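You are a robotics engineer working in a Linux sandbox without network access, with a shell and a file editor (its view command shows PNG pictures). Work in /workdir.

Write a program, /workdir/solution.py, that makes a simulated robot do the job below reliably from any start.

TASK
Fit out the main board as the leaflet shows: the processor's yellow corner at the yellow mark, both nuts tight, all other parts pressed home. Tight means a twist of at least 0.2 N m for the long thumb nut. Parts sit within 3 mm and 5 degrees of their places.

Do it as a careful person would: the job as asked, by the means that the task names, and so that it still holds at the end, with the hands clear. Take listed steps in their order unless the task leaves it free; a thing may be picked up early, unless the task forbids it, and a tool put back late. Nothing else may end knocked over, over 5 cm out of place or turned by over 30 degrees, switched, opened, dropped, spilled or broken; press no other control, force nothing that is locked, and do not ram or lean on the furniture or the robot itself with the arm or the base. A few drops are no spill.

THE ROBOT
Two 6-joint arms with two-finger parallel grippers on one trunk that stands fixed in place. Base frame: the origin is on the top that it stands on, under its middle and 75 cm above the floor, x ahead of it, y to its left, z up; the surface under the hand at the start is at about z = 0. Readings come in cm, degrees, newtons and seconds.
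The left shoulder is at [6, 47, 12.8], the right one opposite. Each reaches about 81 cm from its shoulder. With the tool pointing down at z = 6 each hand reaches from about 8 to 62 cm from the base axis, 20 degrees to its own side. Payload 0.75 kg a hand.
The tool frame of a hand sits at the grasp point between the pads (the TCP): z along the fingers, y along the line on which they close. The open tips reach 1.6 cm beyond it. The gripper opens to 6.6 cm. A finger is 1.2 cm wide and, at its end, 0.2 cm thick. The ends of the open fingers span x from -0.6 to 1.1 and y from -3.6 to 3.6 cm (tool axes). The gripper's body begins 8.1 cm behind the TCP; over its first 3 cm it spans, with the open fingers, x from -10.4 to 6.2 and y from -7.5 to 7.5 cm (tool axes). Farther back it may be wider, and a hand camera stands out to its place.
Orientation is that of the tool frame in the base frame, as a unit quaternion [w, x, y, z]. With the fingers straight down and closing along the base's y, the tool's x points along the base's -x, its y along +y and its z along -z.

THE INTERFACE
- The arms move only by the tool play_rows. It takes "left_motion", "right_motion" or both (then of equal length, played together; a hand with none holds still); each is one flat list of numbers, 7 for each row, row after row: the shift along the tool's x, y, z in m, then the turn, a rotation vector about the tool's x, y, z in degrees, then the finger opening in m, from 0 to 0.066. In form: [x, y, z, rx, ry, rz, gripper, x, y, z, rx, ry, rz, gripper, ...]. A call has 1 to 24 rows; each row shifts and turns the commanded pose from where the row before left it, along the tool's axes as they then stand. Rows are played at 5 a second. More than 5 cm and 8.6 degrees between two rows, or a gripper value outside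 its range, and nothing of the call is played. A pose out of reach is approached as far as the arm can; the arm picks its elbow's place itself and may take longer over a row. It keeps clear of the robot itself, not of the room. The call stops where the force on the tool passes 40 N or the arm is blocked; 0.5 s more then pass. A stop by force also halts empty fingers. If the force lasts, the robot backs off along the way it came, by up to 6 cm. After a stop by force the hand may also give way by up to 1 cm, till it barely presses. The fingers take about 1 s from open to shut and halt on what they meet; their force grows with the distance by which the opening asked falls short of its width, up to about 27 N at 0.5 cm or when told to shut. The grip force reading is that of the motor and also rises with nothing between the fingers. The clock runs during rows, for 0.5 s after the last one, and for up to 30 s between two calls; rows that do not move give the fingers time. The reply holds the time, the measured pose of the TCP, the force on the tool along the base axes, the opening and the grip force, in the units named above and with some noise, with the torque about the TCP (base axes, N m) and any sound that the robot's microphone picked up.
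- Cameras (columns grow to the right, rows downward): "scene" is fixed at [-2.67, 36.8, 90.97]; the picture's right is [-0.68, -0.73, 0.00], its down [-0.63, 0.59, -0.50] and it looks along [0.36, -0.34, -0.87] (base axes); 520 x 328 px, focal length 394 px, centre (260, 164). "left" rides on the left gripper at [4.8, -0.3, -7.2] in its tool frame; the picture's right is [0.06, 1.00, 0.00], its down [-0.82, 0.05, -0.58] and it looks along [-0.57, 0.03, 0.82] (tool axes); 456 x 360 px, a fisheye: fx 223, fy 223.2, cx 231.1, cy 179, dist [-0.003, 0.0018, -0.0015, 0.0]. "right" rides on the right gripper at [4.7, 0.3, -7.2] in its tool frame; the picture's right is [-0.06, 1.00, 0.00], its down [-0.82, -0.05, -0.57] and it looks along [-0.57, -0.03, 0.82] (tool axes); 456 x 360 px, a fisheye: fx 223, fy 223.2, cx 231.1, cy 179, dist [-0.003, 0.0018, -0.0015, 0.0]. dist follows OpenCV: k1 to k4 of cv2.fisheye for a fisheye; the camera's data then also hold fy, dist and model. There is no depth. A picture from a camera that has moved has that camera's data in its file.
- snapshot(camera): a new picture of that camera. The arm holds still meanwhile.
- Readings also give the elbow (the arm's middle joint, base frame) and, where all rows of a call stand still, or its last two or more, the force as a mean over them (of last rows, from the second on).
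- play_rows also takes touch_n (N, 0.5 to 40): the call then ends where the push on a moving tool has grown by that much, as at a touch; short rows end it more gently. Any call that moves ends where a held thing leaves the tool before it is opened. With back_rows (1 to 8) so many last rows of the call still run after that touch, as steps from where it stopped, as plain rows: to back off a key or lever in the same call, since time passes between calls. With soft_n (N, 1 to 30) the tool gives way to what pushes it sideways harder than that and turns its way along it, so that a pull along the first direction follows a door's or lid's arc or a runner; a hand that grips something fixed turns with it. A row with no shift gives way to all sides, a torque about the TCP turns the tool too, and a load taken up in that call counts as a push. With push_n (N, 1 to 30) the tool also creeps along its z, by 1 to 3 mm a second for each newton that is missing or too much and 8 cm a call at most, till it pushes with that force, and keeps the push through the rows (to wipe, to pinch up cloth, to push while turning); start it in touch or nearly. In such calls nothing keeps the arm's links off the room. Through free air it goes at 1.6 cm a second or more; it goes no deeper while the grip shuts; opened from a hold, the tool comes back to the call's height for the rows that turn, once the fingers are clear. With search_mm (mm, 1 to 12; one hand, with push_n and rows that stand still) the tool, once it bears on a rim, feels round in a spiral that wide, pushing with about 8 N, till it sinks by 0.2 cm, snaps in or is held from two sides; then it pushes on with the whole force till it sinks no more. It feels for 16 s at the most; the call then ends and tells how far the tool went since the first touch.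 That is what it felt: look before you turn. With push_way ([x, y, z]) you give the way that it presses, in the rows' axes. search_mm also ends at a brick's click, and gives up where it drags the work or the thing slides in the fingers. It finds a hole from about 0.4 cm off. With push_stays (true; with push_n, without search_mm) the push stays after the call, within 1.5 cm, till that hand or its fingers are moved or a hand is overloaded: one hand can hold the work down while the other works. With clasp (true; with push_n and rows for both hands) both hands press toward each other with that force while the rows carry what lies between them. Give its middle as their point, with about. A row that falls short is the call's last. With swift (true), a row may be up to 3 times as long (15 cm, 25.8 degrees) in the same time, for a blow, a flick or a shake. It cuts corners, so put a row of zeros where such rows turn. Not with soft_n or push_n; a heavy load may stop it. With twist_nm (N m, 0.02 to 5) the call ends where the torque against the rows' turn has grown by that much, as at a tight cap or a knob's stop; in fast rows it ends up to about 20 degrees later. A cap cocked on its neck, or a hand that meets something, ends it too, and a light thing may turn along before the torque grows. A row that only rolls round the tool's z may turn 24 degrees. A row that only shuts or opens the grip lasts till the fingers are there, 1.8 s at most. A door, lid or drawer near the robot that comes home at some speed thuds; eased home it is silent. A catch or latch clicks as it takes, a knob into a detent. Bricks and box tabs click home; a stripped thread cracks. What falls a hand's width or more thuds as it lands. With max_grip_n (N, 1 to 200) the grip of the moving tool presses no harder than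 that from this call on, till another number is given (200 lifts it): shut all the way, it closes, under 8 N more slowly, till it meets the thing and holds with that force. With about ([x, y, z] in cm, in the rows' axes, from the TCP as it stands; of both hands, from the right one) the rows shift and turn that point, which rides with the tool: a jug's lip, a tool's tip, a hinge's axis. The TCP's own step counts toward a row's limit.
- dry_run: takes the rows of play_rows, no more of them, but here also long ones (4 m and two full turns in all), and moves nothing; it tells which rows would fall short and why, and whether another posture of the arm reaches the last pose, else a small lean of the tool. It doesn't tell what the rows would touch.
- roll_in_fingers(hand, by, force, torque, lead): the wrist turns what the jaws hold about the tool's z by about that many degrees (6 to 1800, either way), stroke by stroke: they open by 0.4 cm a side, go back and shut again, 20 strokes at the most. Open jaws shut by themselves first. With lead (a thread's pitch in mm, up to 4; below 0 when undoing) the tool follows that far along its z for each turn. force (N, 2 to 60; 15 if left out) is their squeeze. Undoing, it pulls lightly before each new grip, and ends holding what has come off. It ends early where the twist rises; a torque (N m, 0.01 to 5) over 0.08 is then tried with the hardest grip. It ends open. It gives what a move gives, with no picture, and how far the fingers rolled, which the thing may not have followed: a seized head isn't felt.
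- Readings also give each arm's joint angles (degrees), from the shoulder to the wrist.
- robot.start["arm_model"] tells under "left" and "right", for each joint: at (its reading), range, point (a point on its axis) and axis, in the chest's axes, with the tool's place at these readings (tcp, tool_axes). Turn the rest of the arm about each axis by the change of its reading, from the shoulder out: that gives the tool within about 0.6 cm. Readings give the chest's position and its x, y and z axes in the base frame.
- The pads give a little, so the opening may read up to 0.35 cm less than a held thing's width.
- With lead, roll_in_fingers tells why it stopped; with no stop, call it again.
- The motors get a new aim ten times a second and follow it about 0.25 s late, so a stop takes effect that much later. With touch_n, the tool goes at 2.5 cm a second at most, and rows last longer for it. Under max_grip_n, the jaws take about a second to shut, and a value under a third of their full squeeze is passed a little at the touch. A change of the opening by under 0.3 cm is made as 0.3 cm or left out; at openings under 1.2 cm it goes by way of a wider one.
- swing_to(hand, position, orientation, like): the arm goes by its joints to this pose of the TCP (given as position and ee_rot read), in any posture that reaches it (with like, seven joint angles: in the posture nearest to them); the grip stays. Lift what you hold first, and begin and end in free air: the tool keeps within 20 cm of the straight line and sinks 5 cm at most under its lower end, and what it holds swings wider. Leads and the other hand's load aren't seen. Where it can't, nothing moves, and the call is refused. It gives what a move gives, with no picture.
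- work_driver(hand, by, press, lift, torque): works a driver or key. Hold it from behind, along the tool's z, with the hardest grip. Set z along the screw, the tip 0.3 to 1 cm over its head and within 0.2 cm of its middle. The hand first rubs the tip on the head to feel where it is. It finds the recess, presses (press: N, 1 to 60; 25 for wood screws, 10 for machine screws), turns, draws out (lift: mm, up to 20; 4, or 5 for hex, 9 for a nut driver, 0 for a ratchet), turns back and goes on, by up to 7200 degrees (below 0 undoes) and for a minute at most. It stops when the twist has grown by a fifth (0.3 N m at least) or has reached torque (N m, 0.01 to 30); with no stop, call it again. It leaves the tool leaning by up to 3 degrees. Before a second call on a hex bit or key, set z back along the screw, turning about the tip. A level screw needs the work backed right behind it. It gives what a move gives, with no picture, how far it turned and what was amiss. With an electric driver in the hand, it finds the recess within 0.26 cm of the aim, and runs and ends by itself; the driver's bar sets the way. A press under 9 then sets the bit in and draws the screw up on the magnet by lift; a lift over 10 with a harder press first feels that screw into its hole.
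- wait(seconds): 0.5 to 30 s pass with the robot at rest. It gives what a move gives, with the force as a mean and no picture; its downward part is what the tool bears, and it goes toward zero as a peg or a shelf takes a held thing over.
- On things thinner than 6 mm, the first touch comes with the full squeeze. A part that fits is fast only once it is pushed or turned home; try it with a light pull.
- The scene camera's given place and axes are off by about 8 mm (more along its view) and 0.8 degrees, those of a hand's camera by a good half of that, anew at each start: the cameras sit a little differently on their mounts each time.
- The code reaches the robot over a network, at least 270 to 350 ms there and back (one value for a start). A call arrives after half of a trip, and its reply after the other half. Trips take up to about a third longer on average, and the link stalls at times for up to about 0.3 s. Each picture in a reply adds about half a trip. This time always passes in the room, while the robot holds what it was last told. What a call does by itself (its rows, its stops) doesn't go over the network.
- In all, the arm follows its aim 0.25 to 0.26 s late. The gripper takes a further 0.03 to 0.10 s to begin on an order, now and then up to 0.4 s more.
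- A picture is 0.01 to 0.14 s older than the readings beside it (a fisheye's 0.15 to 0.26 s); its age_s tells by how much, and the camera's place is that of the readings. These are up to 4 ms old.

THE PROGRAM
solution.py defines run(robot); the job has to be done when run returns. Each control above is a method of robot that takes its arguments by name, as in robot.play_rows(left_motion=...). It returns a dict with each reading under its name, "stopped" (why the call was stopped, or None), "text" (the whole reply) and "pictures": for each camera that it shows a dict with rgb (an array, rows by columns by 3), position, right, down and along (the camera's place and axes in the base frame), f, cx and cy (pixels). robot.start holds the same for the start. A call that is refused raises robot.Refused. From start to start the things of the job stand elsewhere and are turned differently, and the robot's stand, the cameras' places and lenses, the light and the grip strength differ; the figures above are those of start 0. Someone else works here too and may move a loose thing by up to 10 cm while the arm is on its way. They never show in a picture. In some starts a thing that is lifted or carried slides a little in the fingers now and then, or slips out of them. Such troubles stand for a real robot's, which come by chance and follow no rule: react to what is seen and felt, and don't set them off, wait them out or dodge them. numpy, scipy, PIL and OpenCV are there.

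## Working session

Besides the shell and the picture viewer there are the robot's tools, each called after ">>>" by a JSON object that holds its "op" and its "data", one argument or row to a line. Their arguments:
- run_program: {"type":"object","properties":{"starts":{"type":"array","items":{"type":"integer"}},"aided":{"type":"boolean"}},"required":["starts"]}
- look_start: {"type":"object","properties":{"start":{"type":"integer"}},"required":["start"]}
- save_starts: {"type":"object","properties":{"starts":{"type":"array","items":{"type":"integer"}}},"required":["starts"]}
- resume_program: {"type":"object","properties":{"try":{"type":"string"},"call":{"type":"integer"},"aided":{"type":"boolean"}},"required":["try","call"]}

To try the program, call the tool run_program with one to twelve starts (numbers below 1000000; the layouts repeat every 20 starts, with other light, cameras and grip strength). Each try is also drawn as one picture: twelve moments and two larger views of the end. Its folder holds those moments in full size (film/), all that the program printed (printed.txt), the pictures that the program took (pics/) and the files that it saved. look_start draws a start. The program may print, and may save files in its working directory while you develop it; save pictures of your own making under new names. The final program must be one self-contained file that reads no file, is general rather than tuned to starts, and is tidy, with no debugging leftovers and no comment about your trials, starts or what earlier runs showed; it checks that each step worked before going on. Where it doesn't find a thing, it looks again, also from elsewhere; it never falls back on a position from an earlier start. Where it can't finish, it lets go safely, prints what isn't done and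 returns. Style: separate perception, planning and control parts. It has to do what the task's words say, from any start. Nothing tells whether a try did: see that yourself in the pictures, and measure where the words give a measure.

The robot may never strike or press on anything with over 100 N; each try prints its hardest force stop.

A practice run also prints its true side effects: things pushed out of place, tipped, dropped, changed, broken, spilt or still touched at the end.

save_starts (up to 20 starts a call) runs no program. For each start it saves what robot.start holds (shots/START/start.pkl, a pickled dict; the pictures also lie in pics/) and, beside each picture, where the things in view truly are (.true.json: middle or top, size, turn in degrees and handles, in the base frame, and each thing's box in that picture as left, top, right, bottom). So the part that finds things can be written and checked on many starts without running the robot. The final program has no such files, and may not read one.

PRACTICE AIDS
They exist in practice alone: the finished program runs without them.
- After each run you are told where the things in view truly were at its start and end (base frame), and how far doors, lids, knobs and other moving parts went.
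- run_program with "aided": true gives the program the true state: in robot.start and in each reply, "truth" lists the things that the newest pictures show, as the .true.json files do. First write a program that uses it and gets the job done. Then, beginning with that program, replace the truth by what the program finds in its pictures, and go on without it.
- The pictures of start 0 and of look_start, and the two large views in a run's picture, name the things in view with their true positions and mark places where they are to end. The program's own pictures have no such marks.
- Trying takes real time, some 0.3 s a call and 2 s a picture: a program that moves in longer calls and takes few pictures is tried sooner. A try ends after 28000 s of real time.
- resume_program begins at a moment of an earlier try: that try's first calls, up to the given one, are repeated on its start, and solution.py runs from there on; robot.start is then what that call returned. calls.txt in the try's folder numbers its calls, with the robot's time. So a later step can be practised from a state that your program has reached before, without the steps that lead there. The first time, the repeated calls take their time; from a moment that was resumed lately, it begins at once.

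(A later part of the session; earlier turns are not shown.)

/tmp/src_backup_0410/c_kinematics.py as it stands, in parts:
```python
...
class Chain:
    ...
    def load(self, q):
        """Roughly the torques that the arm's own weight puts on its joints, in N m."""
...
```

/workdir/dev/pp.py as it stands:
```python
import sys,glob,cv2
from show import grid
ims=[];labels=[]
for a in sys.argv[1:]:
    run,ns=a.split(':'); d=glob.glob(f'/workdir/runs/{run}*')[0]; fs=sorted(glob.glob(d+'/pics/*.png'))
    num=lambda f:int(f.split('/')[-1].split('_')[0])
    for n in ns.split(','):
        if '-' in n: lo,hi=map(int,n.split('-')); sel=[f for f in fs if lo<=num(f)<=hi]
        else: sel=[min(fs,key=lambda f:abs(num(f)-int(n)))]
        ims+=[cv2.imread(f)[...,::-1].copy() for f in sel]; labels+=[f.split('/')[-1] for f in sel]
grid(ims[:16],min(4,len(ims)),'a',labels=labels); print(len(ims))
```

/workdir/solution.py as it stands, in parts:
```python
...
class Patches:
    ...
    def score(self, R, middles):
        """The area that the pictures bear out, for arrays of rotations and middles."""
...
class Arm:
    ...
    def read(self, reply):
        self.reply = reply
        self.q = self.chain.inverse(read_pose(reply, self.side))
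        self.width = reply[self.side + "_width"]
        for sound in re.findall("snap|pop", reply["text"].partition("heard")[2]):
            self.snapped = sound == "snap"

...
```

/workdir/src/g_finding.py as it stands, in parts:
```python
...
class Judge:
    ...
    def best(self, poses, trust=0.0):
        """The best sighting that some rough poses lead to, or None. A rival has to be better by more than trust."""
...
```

```bash
cd /workdir; tail -130 solution.py | cut -c1-170
```

```text
            self.straddle(side, site)
            arm.opening = 0.0
            if maybe_down:
                arm.grip(0.0)
            else:
                maybe_down = arm.twist(self.orbit(side, site, arm.chain.high[5] - 0.15) + arm.give(2), SEATED) or arm.torque() > FREE
            part.fast = maybe_down and self.tighten(side, site)
            if arm.width < 1.9 or part.fast:
                break
            maybe_down = maybe_down and arm.q[5] > arm.chain.high[5] - 0.45
        arm.grip(NUT_OPENING)


# ======================================================================================
# The job
# ======================================================================================


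def is_near(part, seat, aside, above):
    """Whether a part stands the right way round and no farther than that from its seat."""
    offset = part.middle() - apply(seat, part.kind.middle())
    return np.linalg.norm(offset[:2]) < aside and offset[2] < above and \
        any(angle(inv(seat @ S) @ part.pose) < 12 for S in part.kind.symmetries())


def is_in_socket(part, seat):
    """Whether a part stands in its socket. One that stands upright at a slot can be nowhere else."""
    doubt = 0.25 * bool(part.kind.crossing)
    return is_near(part, seat, 0.3 + doubt, part.kind.entry + doubt)


def is_home(part, seat):
    if part.kind in (PROCESSOR, SINK):
        return is_near(part, seat, 0.2, 0.2)
    return part.fast and is_near(part, seat, 0.45, 0.4)


class Job(Fitter):
    """Works through the leaflet."""

    SETBACKS, PATIENCE = 20, 2000

    def explore(self):
        self.find_kit()
        views = self.survey()
        self.scene.map_ground(views, self.eyes.calibration.base())
        find_several(self.scene, self.scene.parts, views, self.rng)
        for part in self.scene.parts:
            if part.pose is None:
                with contextlib.suppress(Trouble):
                    self.locate(part)

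    def bring_home(self, part, seat, setbacks):
        planner, pressed = None, False
        for _ in range(16):
            hold = self.hold
            if hold and hold.doubtful:
                self.inspect()
            if not hold:
                self.locate(part)
                if is_home(part, seat):
                    return
                square_up(self.scene, part)
            planner = planner or Planner(self.eyes, self.scene, part, seat, self.rng, setbacks)
            if hold:
                move = planner.onward(hold.side, hold.grasp, hold.misses)
            elif is_in_socket(part, seat) and (part.kind is NUT or (part.kind.forces and not pressed)):
                move, pressed = planner.fasten(), True
            else:
                move = planner.fetch(part.pose)
            if move is None:
                if hold:
                    self.let_go()
                part.sure = False
                raise Trouble("there is no way to its seat")
            if move.action == "pick":
                self.pick(part, move)
            elif move.action == "shove":
                self.shove(part, move)
            elif move.action == "stage":
                self.stage(move.site)
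            elif move.action == "hand over":
                self.hand_over(move)
            elif move.action == "seat":
                self.put_in(move.site)
                pressed = False
            else:
                self.fasten(part, move)
        raise Trouble("the part does not get nearer to its seat")

    def persist(self, name, action):
        """Tries an action, which is told the number of setbacks so far, till it works or its time is up; tells whether it worked."""
        deadline = self.clock() + self.PATIENCE
        for setbacks in itertools.takewhile(lambda _: self.clock() < deadline, range(self.SETBACKS)):
            try:
                if setbacks:
                    self.recover()
                action(setbacks)
                return True
            except (Trouble, ValueError, self.robot.Refused) as trouble:
                print(f"{name}: {trouble}")
        return False

    def install(self, name, kind, seat):
        """Does one step; tells whether it is done."""
        seat = shift(seat)
        part = min((p for p in self.scene.parts if p.kind is kind and p.step is None), key=lambda p: (p.pose is None, not p.sure))
        if self.persist(name, lambda setbacks: self.bring_home(part, seat, setbacks)):
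            part.pose, part.step = seat, name
        return part.step is not None

    def stand_clear(self):
        if self.hold:
            self.let_go()
        for side in SIDES:
            self.park(side)

    def work(self):
        """Does the steps in their order, as far as they can be done; gives the names of those that are left."""
        left = list(STEPS)
        if self.persist("looking round", lambda _: self.explore()):
            while left and self.install(*left[0]):
                left.pop(0)
        self.persist("standing clear", lambda _: self.stand_clear())
        return [name for name, _, _ in left]


def run(robot):
    left = Job(robot).work()
    print("Not done: " + ", ".join(left) if left else "All parts are in their seats.")
```

```bash
cd /workdir/dev; grep -n -E "TIGHT|SLIPPING" ../solution.py | head -3; python3 pp.py 040_start320:720,750 040_start306:692,696,721 040_start309:756,762,774 040_start312:733,756 040_start319:802,813
```

```text
2607:FREE, SEATED, SLIPPING, TIGHT = 0.17, 0.2, 0.27, 0.32
2777:            if torques[-1] > TIGHT or (len(torques) > 2 and min(torques[-3:]) > SLIPPING):
12
```

View /workdir/v/a.png

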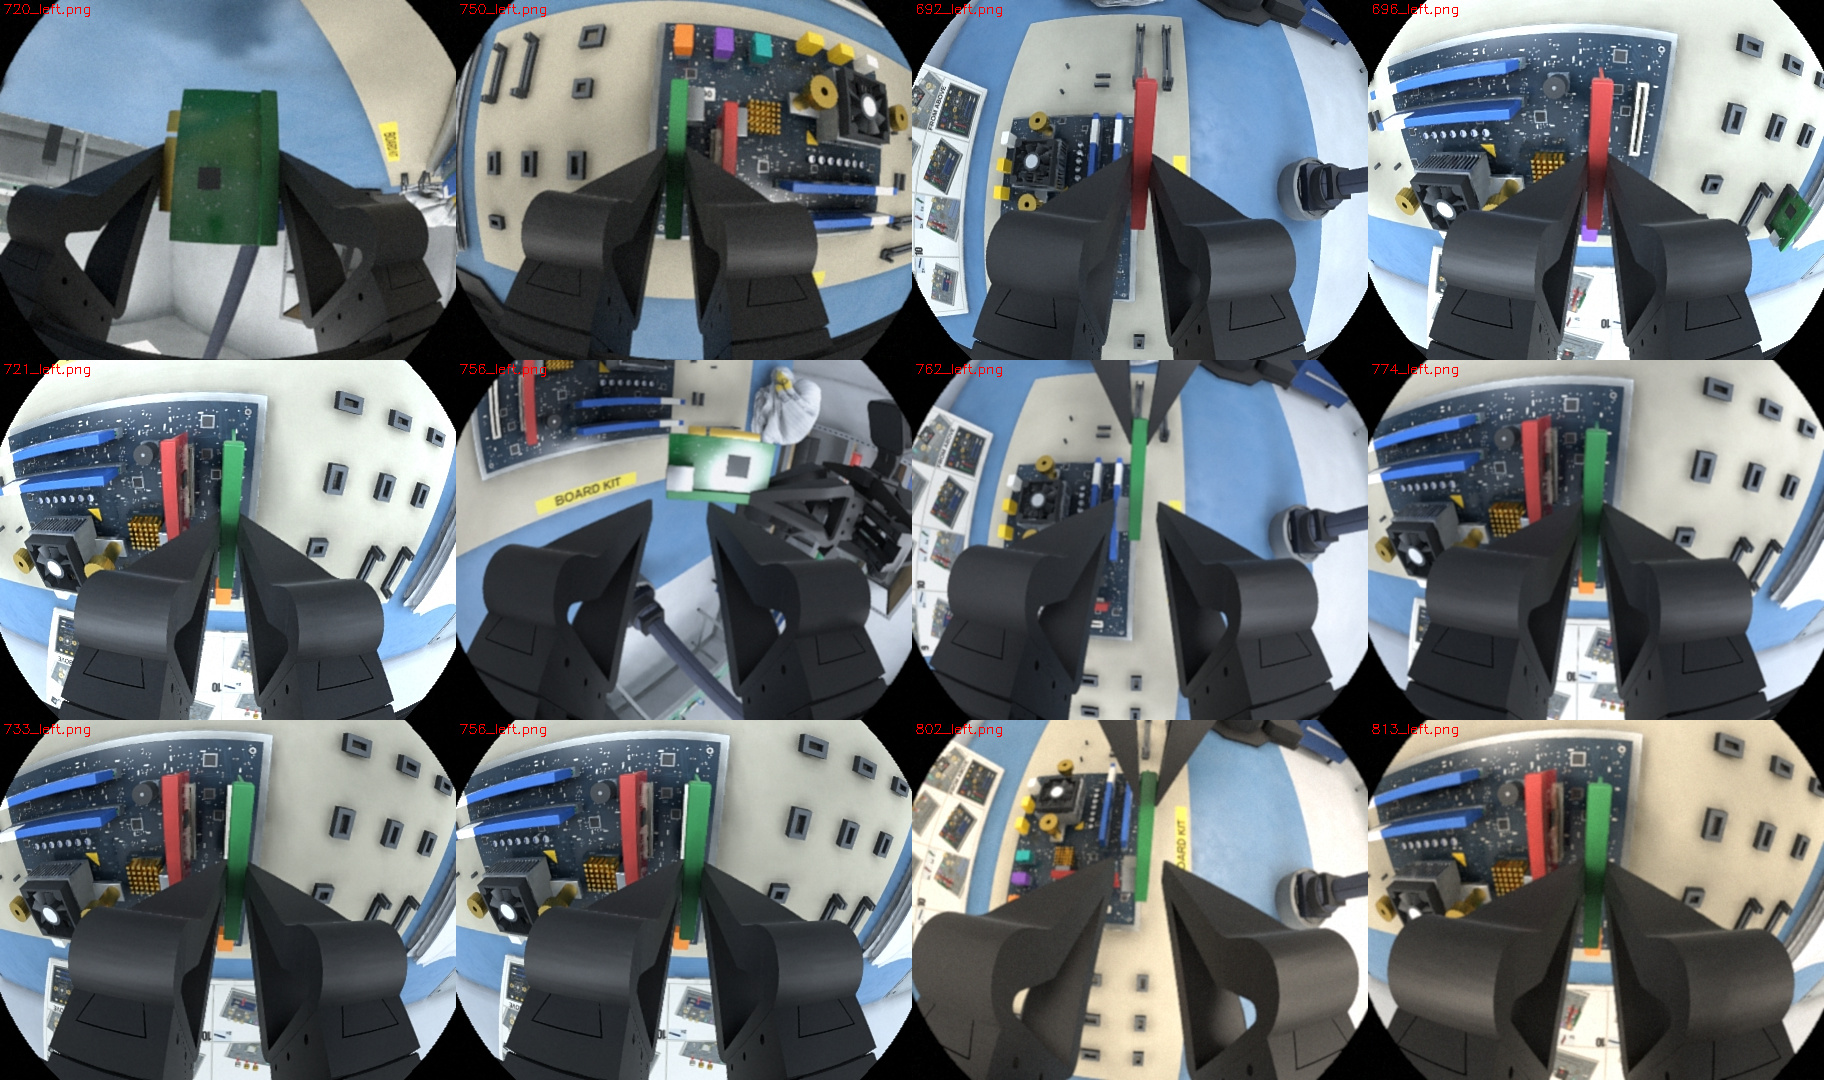

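```bash
cd /workdir; cat runs/040_start320/pics/750_left.json | head -c 900; echo; cat > dev/audit.py <<'EOF'
import glob, json, sys, cv2, numpy as np
def top(f, centre, half, n=200):
    c = json.load(open(f[:-4] + '.json')); c = c.get('camera', c)
    g = np.linspace(half, -half, n); Xs, Ys = np.meshgrid(g, g, indexing='ij')
    P = np.stack([Xs + centre[0], Ys + centre[1], 0 * Xs + centre[2]], -1) - np.array(c['position'])
    x, y, z = (P @ np.array(c[k]) for k in ('right', 'down', 'along'))
    r = np.hypot(x, y); t = np.arctan2(r, z)
    u, v = c['cx'] + c['f'] * t * x / r, c['cy'] + c['f'] * t * y / r
    d = np.linalg.norm(P[n // 2, n // 2])
    return cv2.remap(cv2.imread(f), u.astype('f4'), v.astype('f4'), cv2.INTER_CUBIC), d, -P[n // 2, n // 2, 2] / d
def shade(im, lo, hi):
    h = cv2.cvtColor(im, cv2.COLOR_BGR2HSV)
    return ((h[..., 0] >= lo) & (h[..., 0] <= hi) & (h[..., 1] > 90) & (h[..., 2] > 60)).mean()
def pics(d):
    return sorted([f for f in glob.glob(d + '/pics/*.png') if 'scene' not in f], key=lambda f: int(f.split('/')[-1].split('_')[0]))
Y0 = {}
for d in sorted(glob.glob('runs/039_*') + glob.glob('runs/040_*')):
    Y0[d] = int(d[-3:]) % 20
known = {0: -1.5, 4: -6.5, 6: -1.5, 9: -1.5, 12: -11.5, 13: -1.5, 14: -11.5, 17: -11.5, 19: -11.5, 10: -1.5, 16: -1.5}
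tiles = []
for d, lay in Y0.items():
    fs = pics(d); best = None
    for f in fs[int(.25 * len(fs)):int(.6 * len(fs))]:
        for y0 in ([known[lay]] if lay in known else [-1.5, -6.5, -11.5]):
            im, dist, steep = top(f, (39.7, y0, 3.9), 4.5)
            if dist > 24 or steep < 0.55: continue
            core = im[40:160, 40:160]
            s = min(shade(core, 45, 85), .12) * min(shade(core, 18, 34), .04) * (core.max(2) > 70).mean() * steep / dist ** .5
            if best is None or s > best[0]: best = (s, im, f)
    im = best[1].copy(); cv2.putText(im, d[-3:] + ' ' + best[2].split('/')[-1][:5], (3, 14), 0, .5, (0, 0, 255), 2); tiles.append(im)
cv2.imwrite('v/cpu_audit.png', np.vstack([np.hstack(tiles[i:i + 6]) for i in range(0, 24, 6)]))
EOF
python3 dev/audit.py
```

```text
{"position": [33.69, 14.18, 19.42], "right": [0.127, -0.9874, 0.0947], "down": [-0.9855, -0.1148, 0.125], "along": [-0.1126, -0.1091, -0.9877], "f": 223.0, "cx": 231.1, "cy": 179.0, "fy": 223.2, "dist": [-0.003, 0.0018, -0.0015, 0.0], "model": "fisheye", "age_s": 0.221}
```

View /workdir/v/cpu_audit.png

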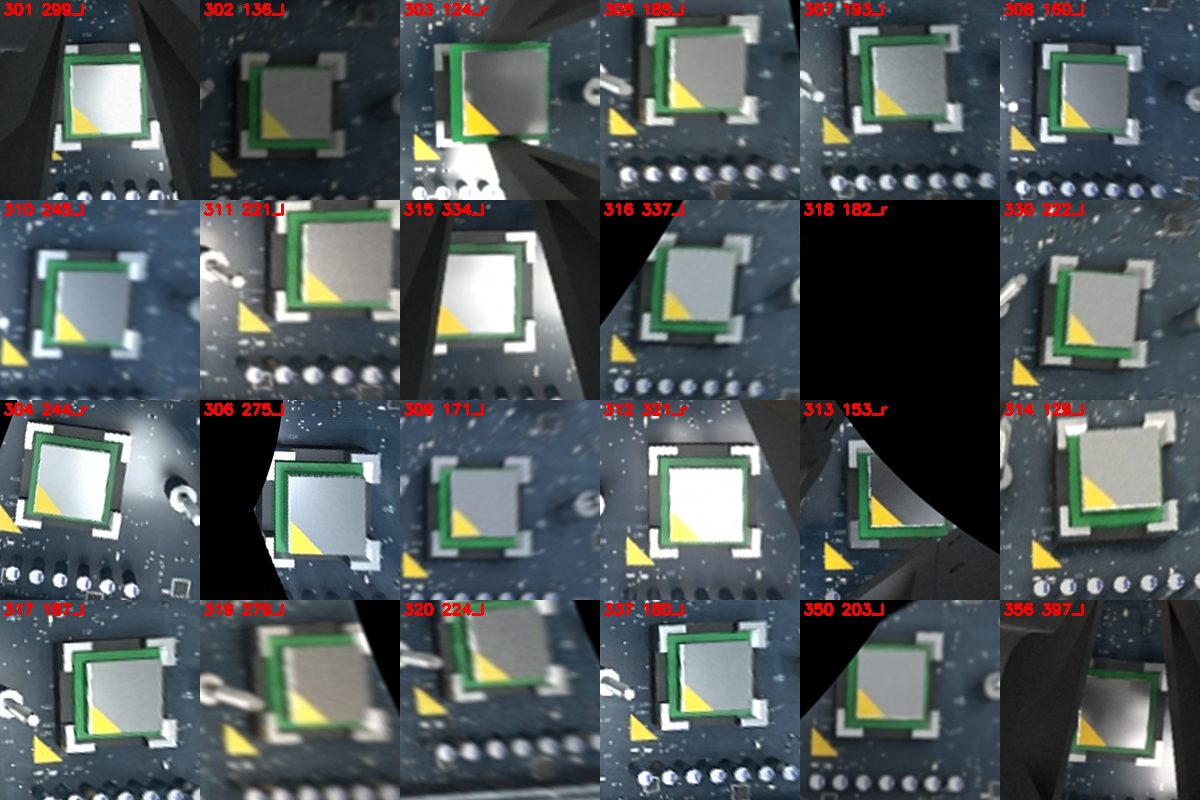

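```bash
cd /workdir; cat > dev/audit2.py <<'EOF'
exec(open('dev/audit.py').read().split("Y0 = {}")[0])
rows = []
def best_views(d, centres, lo, hi, score, k=6, half=4.5):
    fs = pics(d); found = []
    for f in fs[int(lo * len(fs)):int(hi * len(fs))]:
        for c in centres:
            im, dist, steep = top(f, c, half)
            if dist < 30 and steep > 0.45: found.append((score(im[50:150, 50:150]) * steep / dist ** .5, f, im))
    found.sort(key=lambda t: -t[0]); out = []
    for s, f, im in (found + found[-1:] * k)[:k]:
        im = im.copy(); cv2.putText(im, d[-3:] + ' ' + f.split('/')[-1][:5], (3, 14), 0, .5, (0, 0, 255), 2); out.append(im)
    rows.append(np.hstack(out))
cpu = lambda c: min(shade(c, 45, 85), .12) * min(shade(c, 18, 34), .04)
ys = [(39.7, y, 3.9) for y in (-11.5, -6.5, -1.5, 3.5, 8.5)]
best_views('runs/039_start318', ys, .1, .6, cpu)
best_views('runs/039_start303', ys, .33, .65, cpu)
best_views('runs/040_start320', [(31.5, 7.7, 4.6)], .6, 1, lambda c: shade(c, 95, 115))
best_views('runs/040_start309', [(44.1, 7.0, 4.8)], .55, 1, lambda c: shade(c, 80, 94))
best_views('runs/040_start312', [(44.1, 0.1, 4.8)], .55, 1, lambda c: shade(c, 125, 150))
cv2.imwrite('v/rest_audit.png', np.vstack(rows))
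EOF
python3 dev/audit2.py; cmp solution.py dev/built_v2.py && cmp solution.py runs/040_start356/solution.py && echo same
```

```text
same
```

View /workdir/v/rest_audit.png

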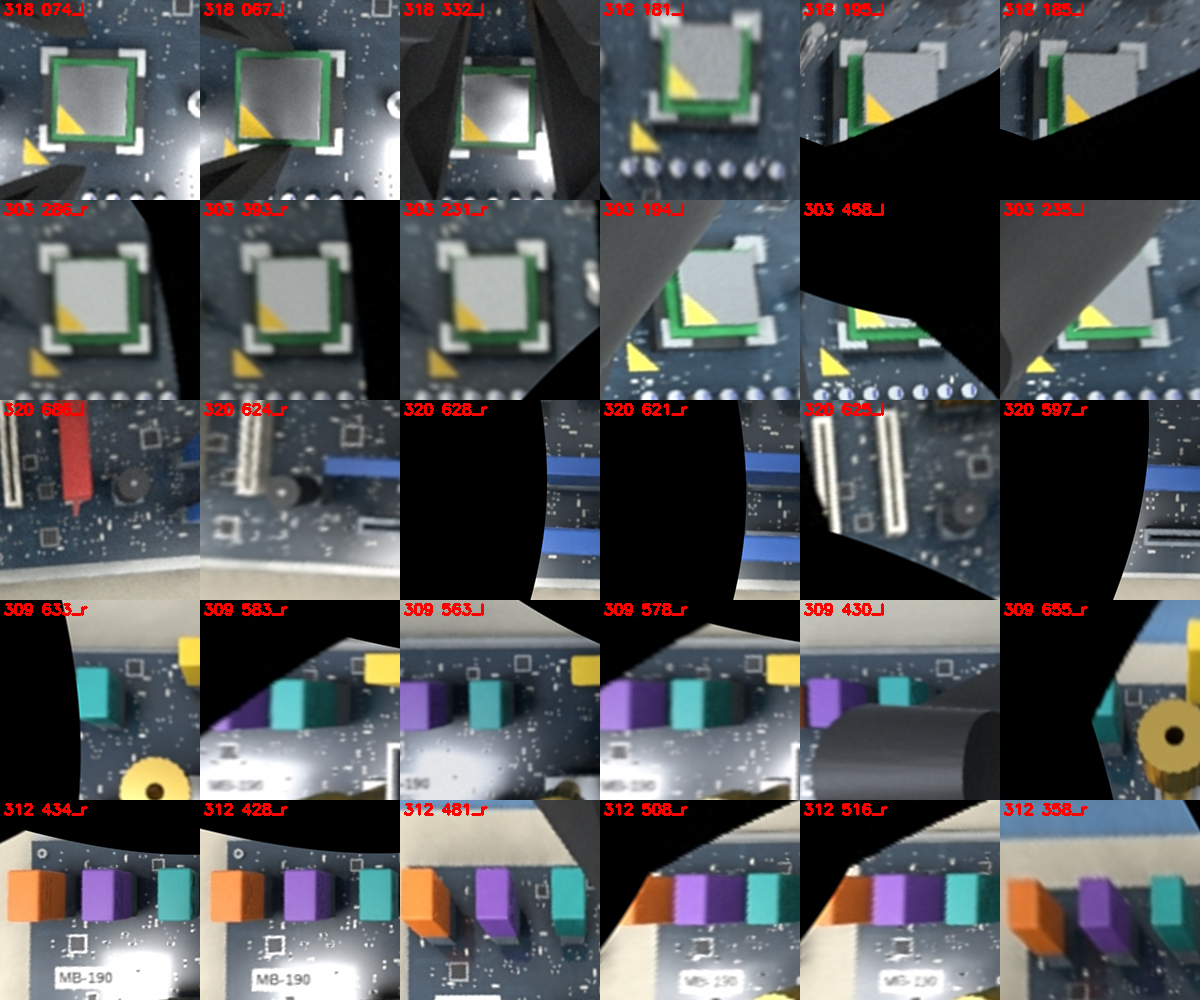

